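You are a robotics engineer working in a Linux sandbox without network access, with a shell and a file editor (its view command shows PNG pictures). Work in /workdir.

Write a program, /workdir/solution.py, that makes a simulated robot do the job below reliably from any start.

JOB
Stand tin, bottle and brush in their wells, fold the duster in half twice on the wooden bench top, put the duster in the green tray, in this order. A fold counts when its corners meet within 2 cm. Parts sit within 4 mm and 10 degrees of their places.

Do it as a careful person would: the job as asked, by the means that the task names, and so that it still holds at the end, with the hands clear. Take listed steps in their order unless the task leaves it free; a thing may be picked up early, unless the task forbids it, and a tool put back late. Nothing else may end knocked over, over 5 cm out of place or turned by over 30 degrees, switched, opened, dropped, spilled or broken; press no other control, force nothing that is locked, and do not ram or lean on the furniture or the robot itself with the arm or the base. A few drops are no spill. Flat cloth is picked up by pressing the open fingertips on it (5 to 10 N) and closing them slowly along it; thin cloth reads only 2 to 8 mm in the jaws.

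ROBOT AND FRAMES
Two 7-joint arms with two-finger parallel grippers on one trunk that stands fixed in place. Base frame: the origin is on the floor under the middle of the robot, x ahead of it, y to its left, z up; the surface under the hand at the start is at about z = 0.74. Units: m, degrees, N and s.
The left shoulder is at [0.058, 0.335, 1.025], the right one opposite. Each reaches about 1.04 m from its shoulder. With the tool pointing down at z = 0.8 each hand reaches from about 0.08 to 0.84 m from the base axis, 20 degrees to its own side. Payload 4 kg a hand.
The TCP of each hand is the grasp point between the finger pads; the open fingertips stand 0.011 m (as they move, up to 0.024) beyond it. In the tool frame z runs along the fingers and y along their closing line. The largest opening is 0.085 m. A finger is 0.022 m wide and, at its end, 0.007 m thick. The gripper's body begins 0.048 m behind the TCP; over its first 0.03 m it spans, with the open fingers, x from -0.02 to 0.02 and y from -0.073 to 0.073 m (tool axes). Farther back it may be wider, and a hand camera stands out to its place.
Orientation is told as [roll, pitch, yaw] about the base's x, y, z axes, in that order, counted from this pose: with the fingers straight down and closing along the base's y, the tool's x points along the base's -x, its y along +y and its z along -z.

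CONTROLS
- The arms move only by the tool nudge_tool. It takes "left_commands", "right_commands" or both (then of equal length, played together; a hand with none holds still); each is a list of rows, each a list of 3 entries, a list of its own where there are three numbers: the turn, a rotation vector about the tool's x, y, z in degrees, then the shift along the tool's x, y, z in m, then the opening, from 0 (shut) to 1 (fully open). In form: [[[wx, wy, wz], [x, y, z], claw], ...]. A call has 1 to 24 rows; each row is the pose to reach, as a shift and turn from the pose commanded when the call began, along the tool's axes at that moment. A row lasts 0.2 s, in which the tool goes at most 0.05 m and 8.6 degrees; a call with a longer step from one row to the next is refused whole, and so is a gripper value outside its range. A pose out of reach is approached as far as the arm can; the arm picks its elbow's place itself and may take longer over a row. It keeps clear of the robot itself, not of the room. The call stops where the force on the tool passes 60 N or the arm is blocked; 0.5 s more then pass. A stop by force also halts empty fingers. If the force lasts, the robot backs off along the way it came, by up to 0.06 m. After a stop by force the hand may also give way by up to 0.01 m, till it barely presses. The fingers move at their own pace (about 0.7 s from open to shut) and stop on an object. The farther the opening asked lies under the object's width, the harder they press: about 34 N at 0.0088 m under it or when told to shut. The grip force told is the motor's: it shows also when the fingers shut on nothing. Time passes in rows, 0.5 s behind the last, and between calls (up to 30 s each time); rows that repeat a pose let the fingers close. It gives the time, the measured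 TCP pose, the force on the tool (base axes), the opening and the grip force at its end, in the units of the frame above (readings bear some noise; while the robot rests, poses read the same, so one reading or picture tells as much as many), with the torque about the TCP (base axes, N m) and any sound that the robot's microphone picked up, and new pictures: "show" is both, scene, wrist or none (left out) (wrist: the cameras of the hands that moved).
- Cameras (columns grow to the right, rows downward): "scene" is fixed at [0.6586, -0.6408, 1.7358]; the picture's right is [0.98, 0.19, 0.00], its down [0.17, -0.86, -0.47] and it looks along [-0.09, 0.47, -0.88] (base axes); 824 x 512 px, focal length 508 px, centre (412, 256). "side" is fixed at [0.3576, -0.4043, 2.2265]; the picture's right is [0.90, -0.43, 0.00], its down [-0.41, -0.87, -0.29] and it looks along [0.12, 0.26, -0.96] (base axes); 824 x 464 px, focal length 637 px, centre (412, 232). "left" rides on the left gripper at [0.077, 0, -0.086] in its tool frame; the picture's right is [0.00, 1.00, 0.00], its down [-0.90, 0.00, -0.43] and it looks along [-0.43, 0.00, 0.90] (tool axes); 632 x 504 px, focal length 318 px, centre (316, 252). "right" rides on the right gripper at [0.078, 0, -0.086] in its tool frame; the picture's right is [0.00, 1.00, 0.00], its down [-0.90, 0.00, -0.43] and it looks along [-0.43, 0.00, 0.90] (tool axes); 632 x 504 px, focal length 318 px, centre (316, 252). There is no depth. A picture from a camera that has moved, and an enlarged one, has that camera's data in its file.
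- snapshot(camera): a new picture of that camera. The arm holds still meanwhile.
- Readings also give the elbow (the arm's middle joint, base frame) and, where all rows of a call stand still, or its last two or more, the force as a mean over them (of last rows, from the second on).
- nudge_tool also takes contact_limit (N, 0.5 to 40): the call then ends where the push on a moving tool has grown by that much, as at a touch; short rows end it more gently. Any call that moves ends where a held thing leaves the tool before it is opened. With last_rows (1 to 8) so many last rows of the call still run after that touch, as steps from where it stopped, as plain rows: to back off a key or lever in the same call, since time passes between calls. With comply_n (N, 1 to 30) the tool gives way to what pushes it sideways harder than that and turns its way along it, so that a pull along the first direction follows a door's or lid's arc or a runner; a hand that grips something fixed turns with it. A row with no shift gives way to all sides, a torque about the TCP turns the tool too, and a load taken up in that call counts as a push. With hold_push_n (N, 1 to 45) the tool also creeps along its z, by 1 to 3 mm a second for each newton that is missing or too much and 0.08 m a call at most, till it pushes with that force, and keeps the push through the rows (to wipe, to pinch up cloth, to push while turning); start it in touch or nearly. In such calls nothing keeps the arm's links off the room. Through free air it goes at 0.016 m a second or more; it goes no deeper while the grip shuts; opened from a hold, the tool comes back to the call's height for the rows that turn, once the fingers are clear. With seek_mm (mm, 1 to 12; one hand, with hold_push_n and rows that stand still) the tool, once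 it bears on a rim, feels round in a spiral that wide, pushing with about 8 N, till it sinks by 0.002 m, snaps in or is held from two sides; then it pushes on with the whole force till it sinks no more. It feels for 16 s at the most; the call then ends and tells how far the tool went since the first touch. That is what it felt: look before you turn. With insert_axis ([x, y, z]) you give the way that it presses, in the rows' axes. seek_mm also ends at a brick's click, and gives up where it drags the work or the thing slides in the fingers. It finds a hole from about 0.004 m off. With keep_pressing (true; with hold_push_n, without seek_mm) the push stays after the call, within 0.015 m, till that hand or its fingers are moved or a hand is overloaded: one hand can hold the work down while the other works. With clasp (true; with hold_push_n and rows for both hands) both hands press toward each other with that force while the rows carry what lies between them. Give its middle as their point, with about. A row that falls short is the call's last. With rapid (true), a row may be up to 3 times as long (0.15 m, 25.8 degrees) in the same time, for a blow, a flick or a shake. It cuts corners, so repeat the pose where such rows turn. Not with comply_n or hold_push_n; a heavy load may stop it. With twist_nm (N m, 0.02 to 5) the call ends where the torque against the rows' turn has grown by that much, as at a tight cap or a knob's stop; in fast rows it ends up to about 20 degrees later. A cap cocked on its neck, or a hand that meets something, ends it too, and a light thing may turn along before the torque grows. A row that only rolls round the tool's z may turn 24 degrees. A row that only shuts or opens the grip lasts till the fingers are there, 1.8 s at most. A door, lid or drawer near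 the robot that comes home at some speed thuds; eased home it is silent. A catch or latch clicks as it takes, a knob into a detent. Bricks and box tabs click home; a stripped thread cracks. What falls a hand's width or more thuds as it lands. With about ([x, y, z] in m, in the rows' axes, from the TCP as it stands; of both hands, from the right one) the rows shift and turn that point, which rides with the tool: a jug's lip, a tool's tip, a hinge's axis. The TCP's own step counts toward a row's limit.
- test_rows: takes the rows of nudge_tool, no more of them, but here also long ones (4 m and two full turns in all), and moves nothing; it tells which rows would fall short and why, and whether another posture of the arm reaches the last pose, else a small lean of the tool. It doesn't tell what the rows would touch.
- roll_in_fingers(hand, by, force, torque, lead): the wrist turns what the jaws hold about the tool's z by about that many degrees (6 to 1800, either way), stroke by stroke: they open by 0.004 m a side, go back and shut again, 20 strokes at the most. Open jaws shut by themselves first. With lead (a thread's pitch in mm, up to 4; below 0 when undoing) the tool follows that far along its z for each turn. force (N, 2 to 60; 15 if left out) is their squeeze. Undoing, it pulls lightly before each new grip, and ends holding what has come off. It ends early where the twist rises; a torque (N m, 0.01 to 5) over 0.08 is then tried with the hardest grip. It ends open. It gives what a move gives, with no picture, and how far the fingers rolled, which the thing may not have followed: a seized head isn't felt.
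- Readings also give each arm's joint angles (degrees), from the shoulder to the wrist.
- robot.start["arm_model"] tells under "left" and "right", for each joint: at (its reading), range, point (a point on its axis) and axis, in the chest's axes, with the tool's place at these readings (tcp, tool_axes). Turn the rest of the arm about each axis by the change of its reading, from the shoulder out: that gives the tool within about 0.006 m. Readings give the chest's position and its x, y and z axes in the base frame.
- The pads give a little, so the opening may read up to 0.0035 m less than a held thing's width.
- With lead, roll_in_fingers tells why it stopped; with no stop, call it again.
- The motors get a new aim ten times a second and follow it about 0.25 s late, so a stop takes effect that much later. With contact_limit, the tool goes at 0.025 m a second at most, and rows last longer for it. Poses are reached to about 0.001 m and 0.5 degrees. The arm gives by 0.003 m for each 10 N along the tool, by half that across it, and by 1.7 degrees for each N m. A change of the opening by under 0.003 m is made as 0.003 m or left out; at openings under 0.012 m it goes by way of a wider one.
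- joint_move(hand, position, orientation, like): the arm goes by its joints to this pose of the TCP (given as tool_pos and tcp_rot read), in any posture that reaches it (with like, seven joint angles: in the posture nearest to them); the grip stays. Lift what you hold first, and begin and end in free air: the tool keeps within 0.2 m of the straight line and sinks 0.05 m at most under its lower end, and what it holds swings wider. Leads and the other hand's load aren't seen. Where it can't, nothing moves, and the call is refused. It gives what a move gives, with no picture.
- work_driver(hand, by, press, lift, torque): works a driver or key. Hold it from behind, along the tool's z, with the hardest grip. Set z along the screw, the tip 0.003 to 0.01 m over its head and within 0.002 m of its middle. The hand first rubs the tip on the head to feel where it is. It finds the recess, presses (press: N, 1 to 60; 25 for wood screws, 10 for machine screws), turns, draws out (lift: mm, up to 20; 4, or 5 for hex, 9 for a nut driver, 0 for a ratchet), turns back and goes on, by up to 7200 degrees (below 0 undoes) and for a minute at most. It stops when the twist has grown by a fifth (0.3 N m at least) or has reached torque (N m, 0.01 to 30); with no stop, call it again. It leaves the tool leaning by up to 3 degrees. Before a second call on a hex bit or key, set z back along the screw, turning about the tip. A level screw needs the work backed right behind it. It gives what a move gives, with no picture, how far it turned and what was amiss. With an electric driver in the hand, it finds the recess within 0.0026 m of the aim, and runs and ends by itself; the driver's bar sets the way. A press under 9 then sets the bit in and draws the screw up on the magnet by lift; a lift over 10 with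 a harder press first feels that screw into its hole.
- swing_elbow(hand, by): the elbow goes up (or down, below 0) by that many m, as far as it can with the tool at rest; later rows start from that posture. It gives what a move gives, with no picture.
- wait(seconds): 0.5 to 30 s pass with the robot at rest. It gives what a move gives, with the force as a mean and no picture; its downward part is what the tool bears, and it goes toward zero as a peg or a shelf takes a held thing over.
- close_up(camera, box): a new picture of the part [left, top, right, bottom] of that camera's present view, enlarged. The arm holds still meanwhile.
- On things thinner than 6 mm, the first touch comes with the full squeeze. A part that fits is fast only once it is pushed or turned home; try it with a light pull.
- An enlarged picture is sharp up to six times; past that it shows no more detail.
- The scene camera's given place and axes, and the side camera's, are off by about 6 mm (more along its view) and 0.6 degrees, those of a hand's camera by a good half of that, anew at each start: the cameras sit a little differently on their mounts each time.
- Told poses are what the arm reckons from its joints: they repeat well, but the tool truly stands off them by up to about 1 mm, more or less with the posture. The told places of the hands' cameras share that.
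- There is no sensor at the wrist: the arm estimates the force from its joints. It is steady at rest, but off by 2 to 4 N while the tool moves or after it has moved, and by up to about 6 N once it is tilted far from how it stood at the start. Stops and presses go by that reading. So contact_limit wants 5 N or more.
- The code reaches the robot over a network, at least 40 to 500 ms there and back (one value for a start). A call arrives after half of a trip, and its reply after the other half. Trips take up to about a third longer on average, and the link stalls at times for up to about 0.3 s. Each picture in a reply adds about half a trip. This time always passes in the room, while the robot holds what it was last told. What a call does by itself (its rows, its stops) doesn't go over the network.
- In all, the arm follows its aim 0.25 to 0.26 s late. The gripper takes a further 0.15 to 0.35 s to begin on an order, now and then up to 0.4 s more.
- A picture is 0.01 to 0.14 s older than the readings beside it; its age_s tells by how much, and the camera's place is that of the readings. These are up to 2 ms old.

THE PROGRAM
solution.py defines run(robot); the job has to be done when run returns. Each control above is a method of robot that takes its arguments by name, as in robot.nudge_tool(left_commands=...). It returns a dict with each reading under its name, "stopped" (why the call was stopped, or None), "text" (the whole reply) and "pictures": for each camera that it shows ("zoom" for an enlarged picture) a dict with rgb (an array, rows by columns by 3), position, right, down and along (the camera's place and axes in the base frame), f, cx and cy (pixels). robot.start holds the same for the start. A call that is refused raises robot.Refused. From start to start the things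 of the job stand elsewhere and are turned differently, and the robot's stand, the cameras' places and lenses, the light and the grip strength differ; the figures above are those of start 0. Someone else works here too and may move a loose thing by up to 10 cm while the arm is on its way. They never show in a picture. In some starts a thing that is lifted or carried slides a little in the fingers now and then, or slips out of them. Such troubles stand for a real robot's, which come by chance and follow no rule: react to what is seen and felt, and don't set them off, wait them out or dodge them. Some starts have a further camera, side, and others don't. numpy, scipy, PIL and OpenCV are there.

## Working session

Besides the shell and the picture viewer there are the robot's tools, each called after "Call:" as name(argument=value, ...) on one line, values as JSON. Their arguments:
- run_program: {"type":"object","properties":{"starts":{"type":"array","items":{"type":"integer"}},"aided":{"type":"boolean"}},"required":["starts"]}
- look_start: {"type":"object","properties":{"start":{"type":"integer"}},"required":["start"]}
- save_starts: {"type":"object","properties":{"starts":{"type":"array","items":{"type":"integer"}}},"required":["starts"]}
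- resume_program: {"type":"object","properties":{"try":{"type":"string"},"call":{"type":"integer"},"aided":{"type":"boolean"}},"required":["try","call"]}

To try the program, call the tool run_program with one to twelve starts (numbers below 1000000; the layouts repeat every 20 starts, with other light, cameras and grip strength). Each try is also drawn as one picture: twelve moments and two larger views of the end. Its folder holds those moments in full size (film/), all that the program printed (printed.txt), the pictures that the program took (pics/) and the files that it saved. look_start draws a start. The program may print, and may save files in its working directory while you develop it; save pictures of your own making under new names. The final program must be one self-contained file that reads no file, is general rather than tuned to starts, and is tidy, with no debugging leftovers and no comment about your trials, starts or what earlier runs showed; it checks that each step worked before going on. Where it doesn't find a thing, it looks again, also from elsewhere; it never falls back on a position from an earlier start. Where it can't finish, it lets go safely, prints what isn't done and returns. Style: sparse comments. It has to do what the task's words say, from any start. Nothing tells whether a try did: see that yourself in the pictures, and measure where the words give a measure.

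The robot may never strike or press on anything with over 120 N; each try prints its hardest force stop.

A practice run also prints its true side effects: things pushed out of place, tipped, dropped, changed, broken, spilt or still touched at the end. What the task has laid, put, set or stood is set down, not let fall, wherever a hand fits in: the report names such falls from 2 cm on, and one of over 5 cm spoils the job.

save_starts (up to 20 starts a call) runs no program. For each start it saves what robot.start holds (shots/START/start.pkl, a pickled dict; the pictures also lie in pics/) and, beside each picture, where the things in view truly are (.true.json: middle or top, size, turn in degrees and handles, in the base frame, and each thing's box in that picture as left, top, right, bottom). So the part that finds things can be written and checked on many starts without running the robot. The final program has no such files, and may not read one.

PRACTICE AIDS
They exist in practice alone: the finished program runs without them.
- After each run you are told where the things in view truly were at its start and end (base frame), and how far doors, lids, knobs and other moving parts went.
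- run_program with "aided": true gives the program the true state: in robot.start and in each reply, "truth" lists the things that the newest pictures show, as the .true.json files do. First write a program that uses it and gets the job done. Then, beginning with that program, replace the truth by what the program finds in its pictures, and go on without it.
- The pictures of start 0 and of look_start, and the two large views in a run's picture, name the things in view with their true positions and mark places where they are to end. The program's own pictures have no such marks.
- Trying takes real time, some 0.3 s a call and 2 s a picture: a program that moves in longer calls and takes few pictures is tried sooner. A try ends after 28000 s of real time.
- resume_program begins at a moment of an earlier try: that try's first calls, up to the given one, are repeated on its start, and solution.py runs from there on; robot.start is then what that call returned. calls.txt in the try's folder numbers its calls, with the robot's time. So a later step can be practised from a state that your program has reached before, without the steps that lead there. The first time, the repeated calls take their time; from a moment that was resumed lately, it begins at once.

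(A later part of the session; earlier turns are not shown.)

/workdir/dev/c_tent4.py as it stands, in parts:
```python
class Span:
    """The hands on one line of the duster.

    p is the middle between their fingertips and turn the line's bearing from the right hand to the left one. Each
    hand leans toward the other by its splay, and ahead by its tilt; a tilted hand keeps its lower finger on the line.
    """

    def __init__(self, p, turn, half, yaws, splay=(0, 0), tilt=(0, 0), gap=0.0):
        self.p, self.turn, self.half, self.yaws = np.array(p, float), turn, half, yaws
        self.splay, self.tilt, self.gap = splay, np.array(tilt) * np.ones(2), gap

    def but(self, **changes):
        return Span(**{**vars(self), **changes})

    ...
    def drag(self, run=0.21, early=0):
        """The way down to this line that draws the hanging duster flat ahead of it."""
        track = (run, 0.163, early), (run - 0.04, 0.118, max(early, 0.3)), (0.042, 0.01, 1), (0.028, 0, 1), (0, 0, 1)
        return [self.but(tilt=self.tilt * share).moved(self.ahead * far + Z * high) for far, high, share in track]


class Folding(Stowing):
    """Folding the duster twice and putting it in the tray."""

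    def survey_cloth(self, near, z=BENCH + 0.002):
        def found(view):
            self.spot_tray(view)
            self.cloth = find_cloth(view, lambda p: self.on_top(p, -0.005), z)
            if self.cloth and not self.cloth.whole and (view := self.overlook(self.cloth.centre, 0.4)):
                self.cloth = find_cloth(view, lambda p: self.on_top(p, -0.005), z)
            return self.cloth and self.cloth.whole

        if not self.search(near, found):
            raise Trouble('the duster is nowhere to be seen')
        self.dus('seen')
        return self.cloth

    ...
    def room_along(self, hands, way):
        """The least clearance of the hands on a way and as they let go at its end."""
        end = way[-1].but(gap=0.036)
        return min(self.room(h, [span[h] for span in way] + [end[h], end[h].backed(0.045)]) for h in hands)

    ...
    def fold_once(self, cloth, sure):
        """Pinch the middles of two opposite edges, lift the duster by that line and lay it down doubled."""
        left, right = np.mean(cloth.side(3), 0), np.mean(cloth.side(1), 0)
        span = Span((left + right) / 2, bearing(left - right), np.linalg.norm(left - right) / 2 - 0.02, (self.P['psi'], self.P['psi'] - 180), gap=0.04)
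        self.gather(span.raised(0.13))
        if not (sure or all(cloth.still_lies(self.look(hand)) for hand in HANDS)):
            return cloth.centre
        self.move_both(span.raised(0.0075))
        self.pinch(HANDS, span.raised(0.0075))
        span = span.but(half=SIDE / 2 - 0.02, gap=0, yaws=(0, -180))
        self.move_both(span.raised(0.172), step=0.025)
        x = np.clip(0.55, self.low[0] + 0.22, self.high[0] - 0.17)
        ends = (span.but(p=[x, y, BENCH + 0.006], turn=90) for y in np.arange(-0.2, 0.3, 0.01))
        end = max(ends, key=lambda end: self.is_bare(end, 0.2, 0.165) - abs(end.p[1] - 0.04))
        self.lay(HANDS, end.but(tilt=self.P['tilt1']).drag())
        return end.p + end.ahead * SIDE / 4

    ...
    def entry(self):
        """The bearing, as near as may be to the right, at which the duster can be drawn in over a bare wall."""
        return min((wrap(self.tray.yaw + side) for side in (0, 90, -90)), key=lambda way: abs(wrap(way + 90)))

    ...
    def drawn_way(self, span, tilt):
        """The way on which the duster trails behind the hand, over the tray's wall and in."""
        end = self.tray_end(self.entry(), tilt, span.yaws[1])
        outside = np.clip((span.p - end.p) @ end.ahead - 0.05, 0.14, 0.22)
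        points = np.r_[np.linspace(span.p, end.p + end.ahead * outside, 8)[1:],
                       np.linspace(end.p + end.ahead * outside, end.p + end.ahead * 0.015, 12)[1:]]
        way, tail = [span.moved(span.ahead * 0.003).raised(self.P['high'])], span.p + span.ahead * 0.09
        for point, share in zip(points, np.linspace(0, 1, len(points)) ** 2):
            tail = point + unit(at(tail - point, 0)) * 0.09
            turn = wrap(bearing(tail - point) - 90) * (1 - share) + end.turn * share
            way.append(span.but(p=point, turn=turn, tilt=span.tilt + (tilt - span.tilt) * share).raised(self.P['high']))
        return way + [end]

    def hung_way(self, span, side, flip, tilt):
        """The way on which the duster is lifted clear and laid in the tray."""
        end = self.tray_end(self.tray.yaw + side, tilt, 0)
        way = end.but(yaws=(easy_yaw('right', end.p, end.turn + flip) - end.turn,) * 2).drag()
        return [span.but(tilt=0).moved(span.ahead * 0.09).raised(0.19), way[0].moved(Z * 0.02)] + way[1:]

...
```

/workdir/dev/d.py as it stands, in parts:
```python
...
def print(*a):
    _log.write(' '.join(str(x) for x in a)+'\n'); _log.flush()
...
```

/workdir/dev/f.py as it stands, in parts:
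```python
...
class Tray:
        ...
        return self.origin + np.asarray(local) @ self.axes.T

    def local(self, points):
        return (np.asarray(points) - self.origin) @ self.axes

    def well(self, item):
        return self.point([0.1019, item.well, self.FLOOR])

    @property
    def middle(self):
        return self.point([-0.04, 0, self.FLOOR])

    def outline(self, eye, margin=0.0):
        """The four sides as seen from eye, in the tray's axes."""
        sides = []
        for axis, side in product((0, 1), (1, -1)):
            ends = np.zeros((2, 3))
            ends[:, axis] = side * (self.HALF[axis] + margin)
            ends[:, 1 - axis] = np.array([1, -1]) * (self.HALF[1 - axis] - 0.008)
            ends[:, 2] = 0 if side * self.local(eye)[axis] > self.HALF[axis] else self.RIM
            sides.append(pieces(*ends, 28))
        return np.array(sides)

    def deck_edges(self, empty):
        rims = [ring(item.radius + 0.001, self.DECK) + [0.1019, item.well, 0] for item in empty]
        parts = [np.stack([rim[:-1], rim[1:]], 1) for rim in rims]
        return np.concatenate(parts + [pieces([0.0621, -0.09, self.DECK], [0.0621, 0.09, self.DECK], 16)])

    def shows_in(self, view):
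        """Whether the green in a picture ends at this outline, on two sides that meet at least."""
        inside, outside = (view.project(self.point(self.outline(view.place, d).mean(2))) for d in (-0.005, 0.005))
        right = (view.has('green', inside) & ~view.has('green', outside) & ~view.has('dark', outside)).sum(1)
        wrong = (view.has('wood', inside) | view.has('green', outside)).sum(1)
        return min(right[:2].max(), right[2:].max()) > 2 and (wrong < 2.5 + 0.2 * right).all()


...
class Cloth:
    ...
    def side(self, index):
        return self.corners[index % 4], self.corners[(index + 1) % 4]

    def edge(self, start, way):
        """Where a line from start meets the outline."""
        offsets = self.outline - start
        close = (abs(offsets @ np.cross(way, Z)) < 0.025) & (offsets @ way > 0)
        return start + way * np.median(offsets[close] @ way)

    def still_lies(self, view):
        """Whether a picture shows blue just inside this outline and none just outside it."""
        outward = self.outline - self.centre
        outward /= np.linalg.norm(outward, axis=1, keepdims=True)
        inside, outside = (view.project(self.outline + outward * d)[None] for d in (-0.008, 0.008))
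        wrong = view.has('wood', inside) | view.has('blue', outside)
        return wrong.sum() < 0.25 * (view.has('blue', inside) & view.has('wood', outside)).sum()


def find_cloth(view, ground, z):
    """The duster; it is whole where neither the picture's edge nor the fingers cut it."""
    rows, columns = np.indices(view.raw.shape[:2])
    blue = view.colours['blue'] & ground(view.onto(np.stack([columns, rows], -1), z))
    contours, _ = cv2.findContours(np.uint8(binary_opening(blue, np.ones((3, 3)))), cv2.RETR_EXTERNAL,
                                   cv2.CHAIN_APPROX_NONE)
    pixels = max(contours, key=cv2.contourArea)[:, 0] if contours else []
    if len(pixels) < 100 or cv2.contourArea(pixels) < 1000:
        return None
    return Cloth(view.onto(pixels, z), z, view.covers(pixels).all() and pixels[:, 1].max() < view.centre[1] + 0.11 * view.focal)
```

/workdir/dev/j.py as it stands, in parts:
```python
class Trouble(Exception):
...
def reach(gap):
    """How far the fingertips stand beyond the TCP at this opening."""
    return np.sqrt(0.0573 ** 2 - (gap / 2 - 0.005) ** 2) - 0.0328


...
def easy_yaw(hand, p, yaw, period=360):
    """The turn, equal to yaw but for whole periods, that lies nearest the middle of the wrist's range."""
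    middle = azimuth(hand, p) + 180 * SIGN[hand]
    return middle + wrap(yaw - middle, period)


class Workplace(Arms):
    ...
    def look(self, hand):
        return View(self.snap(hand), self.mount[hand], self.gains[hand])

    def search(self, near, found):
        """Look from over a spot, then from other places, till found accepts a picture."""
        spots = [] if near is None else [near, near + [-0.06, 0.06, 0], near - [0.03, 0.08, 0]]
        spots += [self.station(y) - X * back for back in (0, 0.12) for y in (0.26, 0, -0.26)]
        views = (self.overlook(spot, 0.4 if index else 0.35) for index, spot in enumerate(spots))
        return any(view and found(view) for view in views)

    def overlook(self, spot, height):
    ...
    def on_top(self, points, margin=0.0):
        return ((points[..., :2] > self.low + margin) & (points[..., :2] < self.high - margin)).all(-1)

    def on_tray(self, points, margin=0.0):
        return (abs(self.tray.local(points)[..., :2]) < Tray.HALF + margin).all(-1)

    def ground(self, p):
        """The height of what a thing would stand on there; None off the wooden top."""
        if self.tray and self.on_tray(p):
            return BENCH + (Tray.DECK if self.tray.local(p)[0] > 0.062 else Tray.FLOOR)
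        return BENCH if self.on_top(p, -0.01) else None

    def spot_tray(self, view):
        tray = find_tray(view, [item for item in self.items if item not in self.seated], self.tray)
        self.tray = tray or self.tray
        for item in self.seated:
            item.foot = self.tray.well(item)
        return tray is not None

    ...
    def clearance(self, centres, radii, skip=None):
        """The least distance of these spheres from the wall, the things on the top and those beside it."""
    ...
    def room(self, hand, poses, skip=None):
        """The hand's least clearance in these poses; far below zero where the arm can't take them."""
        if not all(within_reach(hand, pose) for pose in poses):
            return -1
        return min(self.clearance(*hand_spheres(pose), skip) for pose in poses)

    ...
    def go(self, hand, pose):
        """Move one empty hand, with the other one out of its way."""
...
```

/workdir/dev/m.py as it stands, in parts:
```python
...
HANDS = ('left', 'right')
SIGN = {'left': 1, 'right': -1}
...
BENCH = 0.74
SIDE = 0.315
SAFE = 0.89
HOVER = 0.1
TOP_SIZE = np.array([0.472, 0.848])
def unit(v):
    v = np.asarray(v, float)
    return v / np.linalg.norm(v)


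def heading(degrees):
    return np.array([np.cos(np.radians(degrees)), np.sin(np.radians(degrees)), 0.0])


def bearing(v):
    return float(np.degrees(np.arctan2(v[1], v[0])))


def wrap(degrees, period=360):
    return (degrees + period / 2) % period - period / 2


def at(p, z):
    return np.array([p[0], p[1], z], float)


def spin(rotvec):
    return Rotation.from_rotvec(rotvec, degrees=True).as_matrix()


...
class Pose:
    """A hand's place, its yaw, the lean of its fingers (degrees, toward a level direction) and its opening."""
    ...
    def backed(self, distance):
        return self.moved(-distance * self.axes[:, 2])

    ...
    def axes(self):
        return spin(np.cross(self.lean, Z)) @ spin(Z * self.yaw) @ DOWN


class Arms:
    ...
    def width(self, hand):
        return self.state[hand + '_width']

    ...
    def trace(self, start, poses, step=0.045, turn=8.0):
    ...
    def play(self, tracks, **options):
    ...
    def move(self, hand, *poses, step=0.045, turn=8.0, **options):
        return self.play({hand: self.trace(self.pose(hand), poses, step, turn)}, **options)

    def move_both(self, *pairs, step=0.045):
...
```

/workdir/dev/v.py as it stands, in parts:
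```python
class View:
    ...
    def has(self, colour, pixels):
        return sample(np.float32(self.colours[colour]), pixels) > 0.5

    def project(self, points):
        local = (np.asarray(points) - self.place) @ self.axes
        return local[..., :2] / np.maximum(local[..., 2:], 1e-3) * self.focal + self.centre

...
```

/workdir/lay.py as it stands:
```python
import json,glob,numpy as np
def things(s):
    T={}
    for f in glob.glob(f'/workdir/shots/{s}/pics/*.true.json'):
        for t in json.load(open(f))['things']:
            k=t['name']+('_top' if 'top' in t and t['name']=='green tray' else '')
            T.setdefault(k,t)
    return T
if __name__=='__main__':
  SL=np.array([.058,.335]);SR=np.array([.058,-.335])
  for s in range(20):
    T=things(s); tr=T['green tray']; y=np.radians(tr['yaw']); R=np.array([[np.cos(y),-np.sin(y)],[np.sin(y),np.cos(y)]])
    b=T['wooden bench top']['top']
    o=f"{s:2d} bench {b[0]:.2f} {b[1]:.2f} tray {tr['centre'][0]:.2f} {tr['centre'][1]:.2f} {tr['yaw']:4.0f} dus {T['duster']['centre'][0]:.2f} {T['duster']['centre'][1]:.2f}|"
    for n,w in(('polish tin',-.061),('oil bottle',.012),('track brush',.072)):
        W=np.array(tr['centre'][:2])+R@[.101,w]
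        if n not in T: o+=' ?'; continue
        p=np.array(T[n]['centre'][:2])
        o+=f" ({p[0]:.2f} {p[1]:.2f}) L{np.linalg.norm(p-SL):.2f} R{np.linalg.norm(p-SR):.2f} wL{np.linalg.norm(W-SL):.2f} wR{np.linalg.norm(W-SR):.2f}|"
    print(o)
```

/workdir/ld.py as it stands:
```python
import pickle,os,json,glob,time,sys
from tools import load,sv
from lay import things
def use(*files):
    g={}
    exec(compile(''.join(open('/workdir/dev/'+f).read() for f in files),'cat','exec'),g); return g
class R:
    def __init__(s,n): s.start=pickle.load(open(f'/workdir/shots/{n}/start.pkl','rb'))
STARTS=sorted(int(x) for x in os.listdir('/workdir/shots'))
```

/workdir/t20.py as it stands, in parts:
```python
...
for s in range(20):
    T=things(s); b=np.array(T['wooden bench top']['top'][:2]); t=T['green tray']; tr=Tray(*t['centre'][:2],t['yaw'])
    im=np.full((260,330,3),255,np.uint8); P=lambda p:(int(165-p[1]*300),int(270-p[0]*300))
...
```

View /workdir/v/m.png

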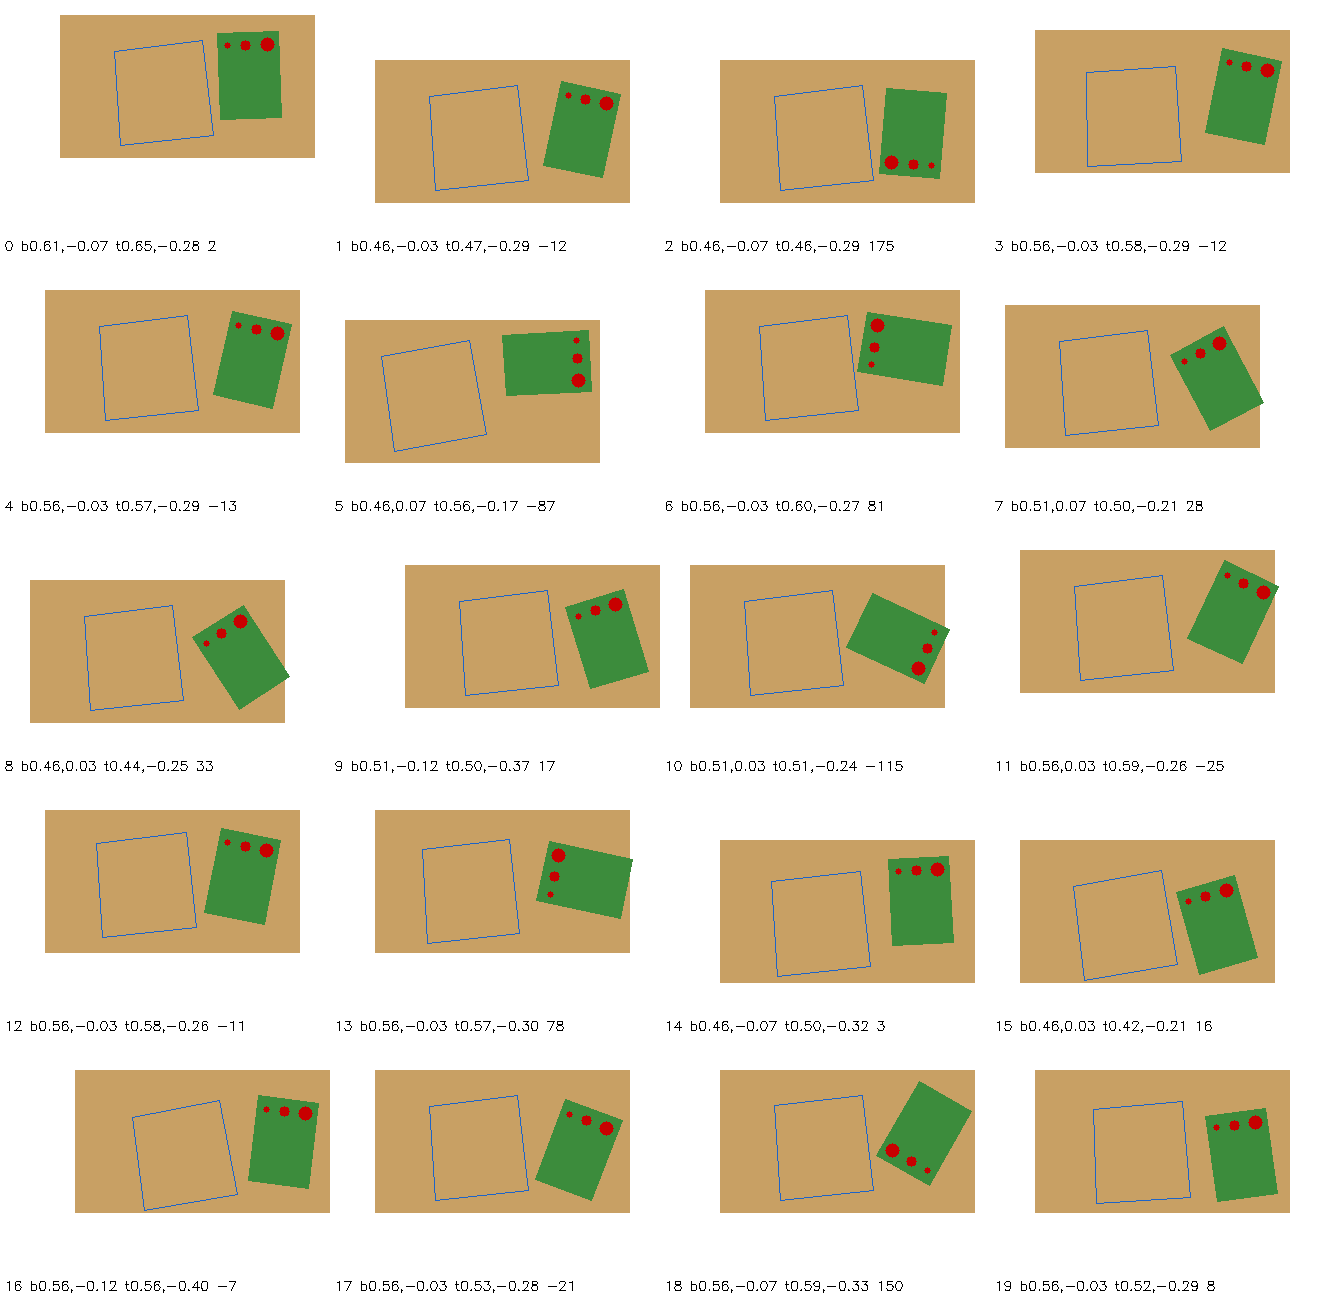

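```bash
cd /workdir; cp dev/c.py dev/c_direct0.py; cat > dev/c.py <<'E'


# Ways down to a line: distance ahead of it, height over it, share of the final tilt.
FIRST_FOLD = (0.21, 0.163, 0), (0.17, 0.118, 0.3), (0.042, 0.01, 1), (0.028, 0, 1), (0, 0, 1)
SECOND_FOLD = (0.26, 0.152, 1), (0.165, 0.112, 1), (0.042, 0.01, 1), (0.028, 0, 1), (0, 0, 1)
INTO_TRAY = (0.19, 0.27, 0), (0.19, 0.148, 0), (0.145, 0.125, 0.4), (0.05, 0.032, 1), (0.015, 0.032, 1), (0, 0, 1)


class Span:
    """The hands on one line of the duster.

    p is the middle between their fingertips and turn the line's bearing from the right hand to the left one. Each
    hand leans toward the other by its splay, and ahead by its tilt; a tilted hand keeps its lower finger on the line.
    """

    def __init__(self, p, turn, half, yaws, splay=(0, 0), tilt=(0, 0), gap=0.0):
        self.p, self.turn, self.half, self.yaws = np.array(p, float), turn, half, yaws
        self.splay, self.tilt, self.gap = splay, np.array(tilt) * np.ones(2), gap

    def but(self, **changes):
        return Span(**{**vars(self), **changes})

    def moved(self, shift):
        return self.but(p=self.p + shift)

    def raised(self, height):
        return self.but(p=at(self.p, BENCH + height))

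    @property
    def ahead(self):
        return heading(self.turn + 90)

    def __getitem__(self, hand):
        index, outward = HANDS.index(hand), heading(self.turn) * SIGN[hand]
        pose = Pose(self.p + outward * self.half, self.turn + self.yaws[index],
                    self.ahead * self.tilt[index] - outward * self.splay[index], self.gap)
        closing = pose.axes[:, 1] * np.sign(pose.axes[:, 1] @ self.ahead)
        return pose.backed(reach(self.gap)).moved(closing * self.gap / 2 * min(self.tilt[index] / 20, 1))

    def drag(self, track):
        """The way down to this line that draws the hanging duster flat ahead of it."""
        return [self.but(tilt=self.tilt * share).moved(self.ahead * far + Z * high) for far, high, share in track]

    def area(self, half, start, end):
        grid = np.stack(np.meshgrid(np.linspace(-half, half, 7), np.linspace(start, end, 7), 0), -1).reshape(-1, 3)
        return self.p + grid @ spin(Z * self.turn).T


class ClothPlans(Stowing):
    """Choosing where the duster is laid and how it gets into the tray."""

    def is_bare(self, points):
        return self.on_top(points, 0.005).all() and not self.on_tray(points, 0.025).any()

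    def room_along(self, hands, way):
        """The least clearance of the hands on a way and as they let go at its end."""
        end = way[-1].but(gap=0.036)
        return min(self.room(h, [span[h] for span in way] + [end[h], end[h].backed(0.045)]) for h in hands)

    def strip_way(self, span):
        x = np.clip(0.55, self.low[0] + 0.22, self.high[0] - 0.17)
        ends = (span.but(p=[x, y, BENCH + 0.006], turn=90, tilt=12) for y in np.arange(-0.2, 0.3, 0.01))
        return max(ends, key=lambda end: self.is_bare(end.area(0.165, 0, 0.2)) - abs(end.p[1] - 0.04)).drag(FIRST_FOLD)

    def entry(self):
        """The bearing, as near as may be to the right, at which the duster can be drawn in over a bare wall."""
        return min((wrap(self.tray.yaw + side) for side in (0, 90, -90)), key=lambda way: abs(wrap(way + 90)))

    def packet_way(self, span):
        """How to lay the twice folded duster so that it lies well for its way into the tray."""
        entry = self.entry() if abs(self.entry() + 90) < 55 else -90
        wanted, options = self.tray.middle - heading(entry) * 0.2, []
        for x, y, turn in product(np.arange(-0.18, 0.19, 0.03), np.arange(0, 0.3, 0.04), range(-30, 31, 10)):
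            end = span.but(p=wanted + [x, y, 0], turn=turn).raised(0.011)
            if self.is_bare(end.area(0.09, -0.06, 0.23)):
                aside = abs(np.cross(heading(entry), [x, y, 0])[2])
                options.append((0.02 * np.hypot(x, y) + 0.03 * aside + 8e-5 * abs(turn - entry - 90), end))
        best, best_way = -0.5, None
        for cost, end in sorted(options, key=lambda option: option[0]):
            if best > -cost:
                break
            ways = [end.but(tilt=tilt).drag(SECOND_FOLD) for tilt in ((15, 35), (15, 25), (5, 20))]
            merit, way = self.best_way(HANDS, ways, lambda way: 2e-4 * (50 - way[-1].tilt.sum()) + cost, best)
            if merit > best:
                scooping, scoop = self.scoop_way(end.p, end.turn)
                if merit + scooping > best:
                    merit += scooping + self.tray_way(scoop[-1], best - merit - scooping)[0]
                    best, best_way = (merit, way) if merit > best else (best, best_way)
        if best_way is None:
            raise Trouble('the top has no room for the second fold')
        return best_way

    def best_way(self, hands, ways, cost, least=-np.inf):
        """The way with least cost and lack of room, and their sum as a merit, below zero."""
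        best = (-np.inf, None)
        for way in sorted(ways, key=cost):
            if max(best[0], least) > -cost(way):
                break
            merit = 3 * min(self.room_along(hands, way) - 0.01, 0) - cost(way)
            best = (merit, way) if merit > best[0] else best
        return best

    def scoop_way(self, spot, turn):
        """The way on which the right hand's lower finger slides under a fold."""
        span = Span(spot, turn, 0, (0, -180), gap=0.04).raised(0.006)
        ways = [span.but(tilt=tilt).drag(((-0.04, 0.08, 1), (-0.035, 0.03, 1), (-0.028, 0, 1), (0, 0, 1)))
                for tilt in (40, 34, 28)]
        return self.best_way(['right'], ways, lambda way: 1e-3 * (40 - way[-1].tilt[1]))

    def tray_end(self, entry, tilt, far):
        return Span(self.tray.middle + heading(entry) * far + Z * 0.009, entry + 90, 0, (0, -180), tilt=tilt)

    def drawn_way(self, span, tilt, far):
        """The way on which the duster trails behind the hand, over the tray's wall and in."""
        end = self.tray_end(self.entry(), tilt, far)
        outside = end.p + end.ahead * np.clip((span.p - end.p) @ end.ahead - 0.05, 0.14, 0.24)
        points = np.r_[np.linspace(span.p, outside, 6)[1:], np.linspace(outside, end.p + end.ahead * 0.015, 10)[1:]]
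        way, tail = [span.moved(span.ahead * 0.003).raised(0.045)], span.p + span.ahead * 0.09
        for point, share in zip(points, np.linspace(0, 1, len(points))):
            tail = point + unit(at(tail - point, 0)) * 0.09
            turn = wrap(bearing(tail - point) - 90) * (1 - share ** 2) + end.turn * share ** 2
            way.append(span.but(p=point, turn=turn, tilt=span.tilt + (tilt - span.tilt) * share).raised(0.045))
        return way + [end]

    def hung_way(self, span, side, flip, tilt, far):
        """The way on which the duster is lifted clear and laid in the tray."""
        end = self.tray_end(self.tray.yaw + side, tilt, far)
        end = end.but(yaws=(0, easy_yaw('right', end.p, end.turn + flip) - end.turn))
        over = span.but(tilt=0).moved(span.ahead * 0.09)
        return [over.raised(0.17), over.raised(0.28)] + end.drag(INTO_TRAY)

    def tray_way(self, span, least=-np.inf):
        span, ends = span.but(gap=0), list(product((32, 24, 16, 8, 0), (0.067, 0.058)))

        def cost(way):
            hung = way[0].p[2] > BENCH + 0.1
            return 0.015 * hung + 3e-4 * (32 - way[-1].tilt[1]) + 0.067 - np.linalg.norm(at(way[-1].p - self.tray.middle, 0))

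        ways = [self.hung_way(span, side, flip, *end) for side, flip, end in product((0, 90, -90), (0, 180), ends)]
        if abs(self.entry() + 90) < 55:
            trailed = np.concatenate([s.area(0.08, 0, 0.15) for s in self.drawn_way(span, *ends[0])])
            if self.clearance(trailed, 0) > 0.01:
                ways += [self.drawn_way(span, *end) for end in ends]
        return self.best_way(['right'], ways, cost, least)


class Folding(ClothPlans):
    """Folding the duster twice and putting it in the tray."""

    def survey_cloth(self, near):
        def outlined(view):
            self.spot_tray(view)
            self.cloth = find_cloth(view, lambda p: self.on_top(p, -0.005), BENCH + 0.002)
            return self.cloth and self.cloth.whole

        def found(view):
            return outlined(view) or self.cloth and (view := self.overlook(self.cloth.centre, 0.4)) and outlined(view)

        if not self.search(near, found):
            raise Trouble('the duster is nowhere to be seen')
        return self.cloth

    def follow(self, hands, *spans, step=0.02):
        if len(hands) == 2:
            return self.move_both(*spans, step=step)
        return self.move(hands[0], *(span[hands[0]] for span in spans), step=step)

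    def come_down(self, span, cloth, sure):
        """Bring both hands just over the duster; tells whether it still lies as it was seen."""
        for hand in sorted(HANDS, key=self.is_parked):
            self.play({hand: self.way(hand, span.raised(0.12)[hand])})
        self.move_both(span.raised(0.05))
        if not (sure or all(cloth.still_lies(self.look(hand), self.on_top) for hand in HANDS)):
            return False
        self.move_both(span)
        return True

    def pinch(self, span, push):
        """Press the open fingertips on the cloth, close them along it and lift it a little."""
        self.play({h: [span[h].backed(-0.0017 * i) for i in (1, 2, 3)] for h in HANDS}, hold_push_n=push)
        self.play({h: [self.pose(h).but(gap=gap) for gap in np.linspace(span.gap, 0, 7)[1:]] for h in HANDS},
                  hold_push_n=push)
        self.play({h: [self.pose(h).backed(0.00017 * push * i) for i in (1, 2, 3)] for h in HANDS})
        self.move_both(span.but(gap=0).raised(0.022), step=0.012)

    def unpinch(self, span):
        """Smooth a pinched ridge out again."""
        shut = span.but(gap=0).raised(0.007)
        self.move_both(shut, step=0.012)
        self.play({h: [shut[h].backed(-0.0017 * i) for i in (1, 2, 3)] for h in HANDS}, hold_push_n=6)
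        self.play({h: [self.pose(h).but(gap=gap) for gap in np.linspace(0.013, span.gap + 0.003, 4)] for h in HANDS},
                  hold_push_n=6)
        self.move_both(span.raised(0.03))

    def shut(self, hand, span):
        self.play({hand: [span.but(gap=span.gap * share / 6)[hand] for share in (5, 4, 3, 2, 1, 0, 0)]})

    def lay(self, hands, way):
        self.follow(hands, way[0], step=0.025)
        self.follow(hands, *way[1:])
        self.release(hands, way[-1])

    def release(self, hands, span):
        span = span.but(gap=0.036)
        self.follow(hands, span.but(gap=0.013), span.but(gap=0.026), span)
        away = {h: span[h].backed(0.045) for h in hands}
        self.play({h: self.trace(self.pose(h), [pose], 0.015) + self.trace(pose, [pose.moved(Z * 0.05)])
                   for h, pose in away.items()})

    def fold_once(self, cloth, sure):
        """Pinch the middles of two opposite edges, lift the duster by that line and lay it down doubled."""
        left, right = np.mean(cloth.side(3), 0), np.mean(cloth.side(1), 0)
        half = np.linalg.norm(left - right) / 2 - 0.02
        span = Span((left + right) / 2, bearing(left - right), half, (-4, -184), gap=0.04).raised(0.0075)
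        if not self.come_down(span, cloth, sure):
            return cloth.centre
        self.pinch(span, 7.5)
        if min(map(self.width, HANDS)) < ONE_RIDGE:
            self.unpinch(span)
            return cloth.centre
        span = span.but(half=SIDE / 2 - 0.02, gap=0, yaws=(0, -180))
        self.move_both(span.raised(0.172), step=0.025)
        way = self.strip_way(span)
        self.lay(HANDS, way)
        return way[-1].p + way[-1].ahead * SIDE / 4

    def fold_again(self, cloth, sure):
        """Pinch both layers at the middles of the long edges, lift the duster and lay it down doubled again."""
        middle = (np.mean(cloth.side(2), 0) + np.mean(cloth.side(0), 0)) / 2
        across = np.cross(unit(cloth.corners[3] - cloth.corners[2]), Z)
        loose, spine = cloth.edge(middle, -across) + across * 0.021, cloth.edge(middle, across) - across * 0.023
        half = np.linalg.norm(spine - loose) / 2
        span = Span((loose + spine) / 2, bearing(across), half, (180, -180), (10, 20), gap=0.04).raised(0.014)
        held = span.but(half=half + 0.001, gap=0)
        way = self.packet_way(held)
        if not self.come_down(span, cloth, sure):
            return cloth.centre
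        self.pinch(span, 15)
        weak = [hand for hand in HANDS if self.width(hand) < TWO_RIDGES]
        if len(weak) == 2:
            self.unpinch(span)
            return cloth.centre
        if weak:
            # The hand that has both layers raises a ridge in both, and the other one grips that.
            self.move_both(held.raised(0.06), held.raised(0.022), step=0.012)
            wide = span.but(gap=0.05).raised(0.019)
            self.follow(weak, wide.but(gap=0.02), wide)
            self.shut(weak[0], wide)
        self.move_both(held.raised(0.172), step=0.025)
        self.lay(HANDS, way)
        return way[-1].p + way[-1].ahead * SIDE / 4

    def put_away(self, cloth, sure):
        """Slide one finger under the second fold, grip it and take the duster into the tray."""
        hand, along = 'right', unit(cloth.corners[2] - cloth.corners[1])
        inward = np.cross(Z, along)
        scooping, scoop = self.scoop_way(cloth.edge(cloth.centre, -inward) + inward * 0.009, bearing(along))
        merit, way = self.tray_way(scoop[-1])
        if scooping + merit < -0.1:
            raise Trouble('no hand has room to take the duster into the tray')
        self.go(hand, scoop[0][hand])
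        if not (sure or cloth.still_lies(self.look(hand), self.on_top)):
            return cloth.centre
        self.follow([hand], *scoop[1:3], step=0.03)
        self.follow([hand], scoop[3], step=0.006)
        self.shut(hand, scoop[3])
        if self.width(hand) < TWO_RIDGES:
            self.release([hand], scoop[3])
            return cloth.centre
        self.lay([hand], way)
        return self.tray.middle

    def in_tray(self, cloth):
        local = self.tray.local(cloth.outline) - self.tray.local(self.tray.middle)
        return abs(local[:, :2]).max() < 0.107

    def duster(self):
        spot, before = self.cloth.centre if self.cloth else None, None
        for _ in range(10):
            cloth = self.survey_cloth(spot)
            if cloth.folds is None:
                raise Trouble('the duster does not lie neatly')
            if cloth.folds == 2 and self.in_tray(cloth):
                return
            sure = before is not None and abs(cloth.corners - before.corners).max() < 0.006
            spot, before = (self.fold_once, self.fold_again, self.put_away)[cloth.folds](cloth, sure), cloth
        raise Trouble('the duster could not be gripped')
E
python3 - <<'E'
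s=open('/workdir/dev/m.py').read()
if 'ONE_RIDGE' not in s:
    s=s.replace("SIDE = 0.315\n","SIDE = 0.315\nONE_RIDGE, TWO_RIDGES = 0.0012, 0.0034\n"); open('/workdir/dev/m.py','w').write(s)
s=open('/workdir/dev/f.py').read()
a=s.index("    def still_lies"); b=s.index("def find_cloth")
s=s[:a]+'''    @property
    def folds(self):
        """How often it is folded in half, or None where its outline isn't neat."""
        for folds, shares, fill in ((0, (1, 1), 0.86), (1, (0.5, 1), 0.92), (2, (0.5, 0.5), 0.85)):
            if self.fill > fill and abs(self.size - SIDE * np.array(shares) - 0.006).max() < 0.028:
                return folds
        return None

    def still_lies(self, view, ground):
        """Whether a picture shows, on each side, blue just inside this outline and none just outside it."""
        shares = ((self.outline - self.centre) @ self.axes)[:, :2] / self.size
        sides = np.c_[shares, -shares].argmax(1)
        outward = np.array([X, Y, -X, -Y])[sides] @ self.axes.T
        inside, outside = (view.project(self.outline + outward * d)[None] for d in (-0.01, 0.01))
        wrong = view.has('wood', inside) | view.has('blue', outside) & ground(self.outline + outward * 0.01)
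        right = view.has('blue', inside) & view.has('wood', outside)
        wrong, right = (np.bincount(sides, found[0], 4) for found in (wrong, right))
        return right.sum() > 40 and (wrong < 15 + 0.3 * right).all()


'''+s[b:]
open('/workdir/dev/f.py','w').write(s)
E
cat > t19.py <<'E'
from ld import *
import numpy as np
g=use('m.py','v.py','f.py','j.py','c.py'); globals().update(g)
np.set_printoptions(precision=0,suppress=True,linewidth=200)
for s in range(20):
    T=things(s); a=Folding(R(s)); b=np.array(T['wooden bench top']['top'][:2]); a.low,a.high=b-TOP_SIZE/2,b+TOP_SIZE/2
    t=T['green tray']; a.tray=Tray(*t['centre'][:2],t['yaw'])
    for it in a.items: it.foot=a.tray.well(it)
    span=Span([0.5,0,0.9],0,0.058,(180,-180),(10,20)); t0=time.time()
    print(s,t['yaw'],end=' ')
    try:
        way=a.packet_way(span); e=way[-1]; dt=time.time()-t0
        m,sc=a.scoop_way(e.p,e.turn); m2,w=a.tray_way(sc[-1]); f=w[-1]
        print('at',e.p[:2]*1000,e.turn,e.tilt,'room %.0f'%(1000*a.room_along(HANDS,way)),'| scoop',sc[-1].tilt[1],'%.0f'%(1000*a.room_along(['right'],sc)),'|','hung' if len(w)==8 else 'drawn',round(wrap(f.turn-90)),f.tilt[1],round(f['right'].yaw),'far %.0f'%(1000*np.linalg.norm((f.p-a.tray.middle)[:2])),'room %.0f'%(1000*a.room_along(['right'],w)),'%.1fs'%dt)
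    except Exception as x: print('ERR',repr(x))
E
python3 t19.py
```

```text
0 2.0 at [541.  76.] -10 [15. 35.] room 74 | scoop 40.0 178 | drawn -88 32.0 -178 far 67 room 31 1.3s
1 -12.0 at [440.  73.] -10 [15. 35.] room 25 | scoop 40.0 155 | drawn -102 32.0 -192 far 67 room 29 0.9s
2 175.0 at [452.  63.] -10 [15. 35.] room 13 | scoop 40.0 141 | drawn -95 32.0 -185 far 67 room 59 1.3s
3 -12.0 at [549.  69.] -10 [15. 35.] room 15 | scoop 40.0 145 | drawn -102 32.0 -192 far 67 room 29 1.0s
4 -13.0 at [544.  72.] -10 [15. 35.] room 21 | scoop 40.0 151 | drawn -103 32.0 -193 far 67 room 28 0.7s
5 -87.0 at [483. 146.] 0 [15. 35.] room 13 | scoop 40.0 101 | drawn -87 0.0 -177 far 58 room 10 11.6s
6 81.0 at [478.  14.] -20 [15. 35.] room 45 | scoop 40.0 13 | hung -9 8.0 -279 far 67 room 42 6.4s
7 28.0 at [405.  71.] -20 [15. 35.] room 36 | scoop 40.0 82 | drawn -62 24.0 -152 far 67 room 31 1.2s
8 33.0 at [390.  52.] -20 [15. 35.] room 41 | scoop 40.0 46 | hung 123 32.0 -147 far 67 room 48 6.6s
9 17.0 at [ 466. -114.] 20 [ 5. 20.] room 83 | scoop 40.0 49 | drawn -73 16.0 -163 far 67 room 35 3.3s
10 -115.0 at [486.  14.] -10 [15. 35.] room 28 | scoop 40.0 158 | hung 155 32.0 -115 far 67 room 33 7.6s
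11 -25.0 at [551.  57.] -10 [15. 35.] room 13 | scoop 40.0 143 | drawn -115 32.0 -205 far 67 room 24 1.1s
12 -11.0 at [547.  65.] -10 [15. 35.] room 19 | scoop 40.0 135 | drawn -101 32.0 -191 far 67 room 29 0.6s
13 78.0 at [499.  22.] -10 [15. 35.] room 67 | scoop 40.0 55 | hung 168 24.0 -102 far 67 room 45 5.4s
14 3.0 at [447.  79.] -10 [15. 35.] room 19 | scoop 40.0 149 | drawn -87 24.0 -177 far 67 room 43 2.4s
15 16.0 at [322.  54.] 0 [ 5. 20.] room 103 | scoop 40.0 67 | drawn -74 24.0 -164 far 67 room 47 2.0s
16 -7.0 at [515.   8.] -10 [15. 35.] room 51 | scoop 40.0 181 | drawn -97 32.0 -187 far 67 room 31 1.5s
17 -21.0 at [507.   2.] -20 [15. 35.] room 24 | scoop 40.0 122 | drawn -111 32.0 -201 far 67 room 27 0.8s
18 150.0 at [544. -18.] 10 [ 5. 20.] room 52 | scoop 40.0 67 | hung 60 16.0 -210 far 67 room 12 3.6s
19 8.0 at [450.  23.] -20 [15. 35.] room 82 | scoop 40.0 114 | drawn -82 24.0 -172 far 67 room 41 1.7s
```

```bash
cd /workdir; for d in runs/025_start*; do echo $d $(stat -c '%y' $d/solution.py | cut -c12-19) $(stat -c '%y' $(ls $d/pics/*.png | head -1) | cut -c12-19) $(stat -c '%y' $d/film.png | cut -c12-19) $(tail -1 $d/calls.txt); done; cat runs/025_start183/log.txt | cut -c1-200
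```

```text
runs/025_start140 12:35:23 00:00:00 00:00:00 99 189.8 s snapshot
runs/025_start153 12:34:22 00:00:00 00:00:00 58 111.7 s snapshot
runs/025_start170 12:34:21 00:00:00 00:00:00 105 213.0 s snapshot
runs/025_start175 12:34:23 00:00:00 00:00:00 110 233.1 s snapshot
runs/025_start176 12:35:24 00:00:00 00:00:00 300 499.8 s snapshot
runs/025_start181 12:34:22 00:00:00 00:00:00 300 547.4 s snapshot
runs/025_start182 12:35:23 00:00:00 00:00:00 88 179.2 s snapshot
runs/025_start183 12:34:21 00:00:00 00:00:00 30 68.7 s snapshot
runs/025_start184 12:35:25 00:00:00 00:00:00 99 212.3 s snapshot
runs/025_start207 12:35:18 00:00:00 00:00:00 300 765.5 s snapshot
runs/025_start208 12:35:18 00:00:00 00:00:00 90 187.0 s snapshot
runs/025_start209 12:34:23 00:00:00 00:00:00 106 212.0 s snapshot
iron 0
tin right 30 -164 0.0125 True
24s gripped w49.7 F[0 0 0] inhand[-7.4 -0.5 24.7] tilt0 z1 well[-16.8 657.6] tray[ 2.2 -1.9]
36s touch w49.7 F[ 0 -1  0] inhand[-6.  -0.9 25.1] tilt0 z19 well[1.2 0.6] tray[ 0.9 -0.6]
38s again w49.7 F[ 1 -1  1] inhand[-6.7 -1.  24.5] tilt0 z4 well[-0.8 -0.4] tray[ 0.9 -0.6]
sits 0.98 [ 0.1 -0.7  0. ]
44s let go w60.5 F[ 0  1 -1] inhand[ -6.8  -1.3 125.5] tilt0 z4 well[-0.8 -0.4] tray[ 1.6 -1. ]
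bottle right 37 -143 0.0124 True
59s gripped w33.5 F[0 0 0] inhand[-0.7 -1.   9.8] tilt0 z1 well[ 52.2 484.2] tray[ 1.6 -1. ]
OFF 63s right 228 2 [ 675.6 -311.   838.2] -148 [31.3 19.7 -0. ] [-0.6, 49.0, -27.7, 92.4, 47.9, 9.7, -22.6] right joints allow a turn about the tool's z of: [260.0, -220.0] stopped in row 12 (right h
sits 0.0 [0. 0. 0.]
68s let go w43.9 F[0 0 1] inhand[-15.7  -5.6 190.5] tilt90 z-7 well[ 53.2 250.2] tray[ 1.9 -0.6]
bottle lying right 50 -72 -0.9918
Traceback (most recent call last):
  File "solution.py", line 1155, in run
    for it in a.items: a.stand(it)
                       ~~~~~~~^^^^
  File "solution.py", line 910, in stand
    (self.move_standing if item.upright else self.move_lying)(item)
    ~~~~~~~~~~~~~~~~~~~~~~~~~~~~~~~~~~~~~~~~~~~~~~~~~~~~~~~~~^^^^^^
  File "solution.py", line 882, in move_lying
    raise Trouble(f'no hand gets at the fallen {item.name}')
<run_path>.Trouble: no hand gets at the fallen bottle
```

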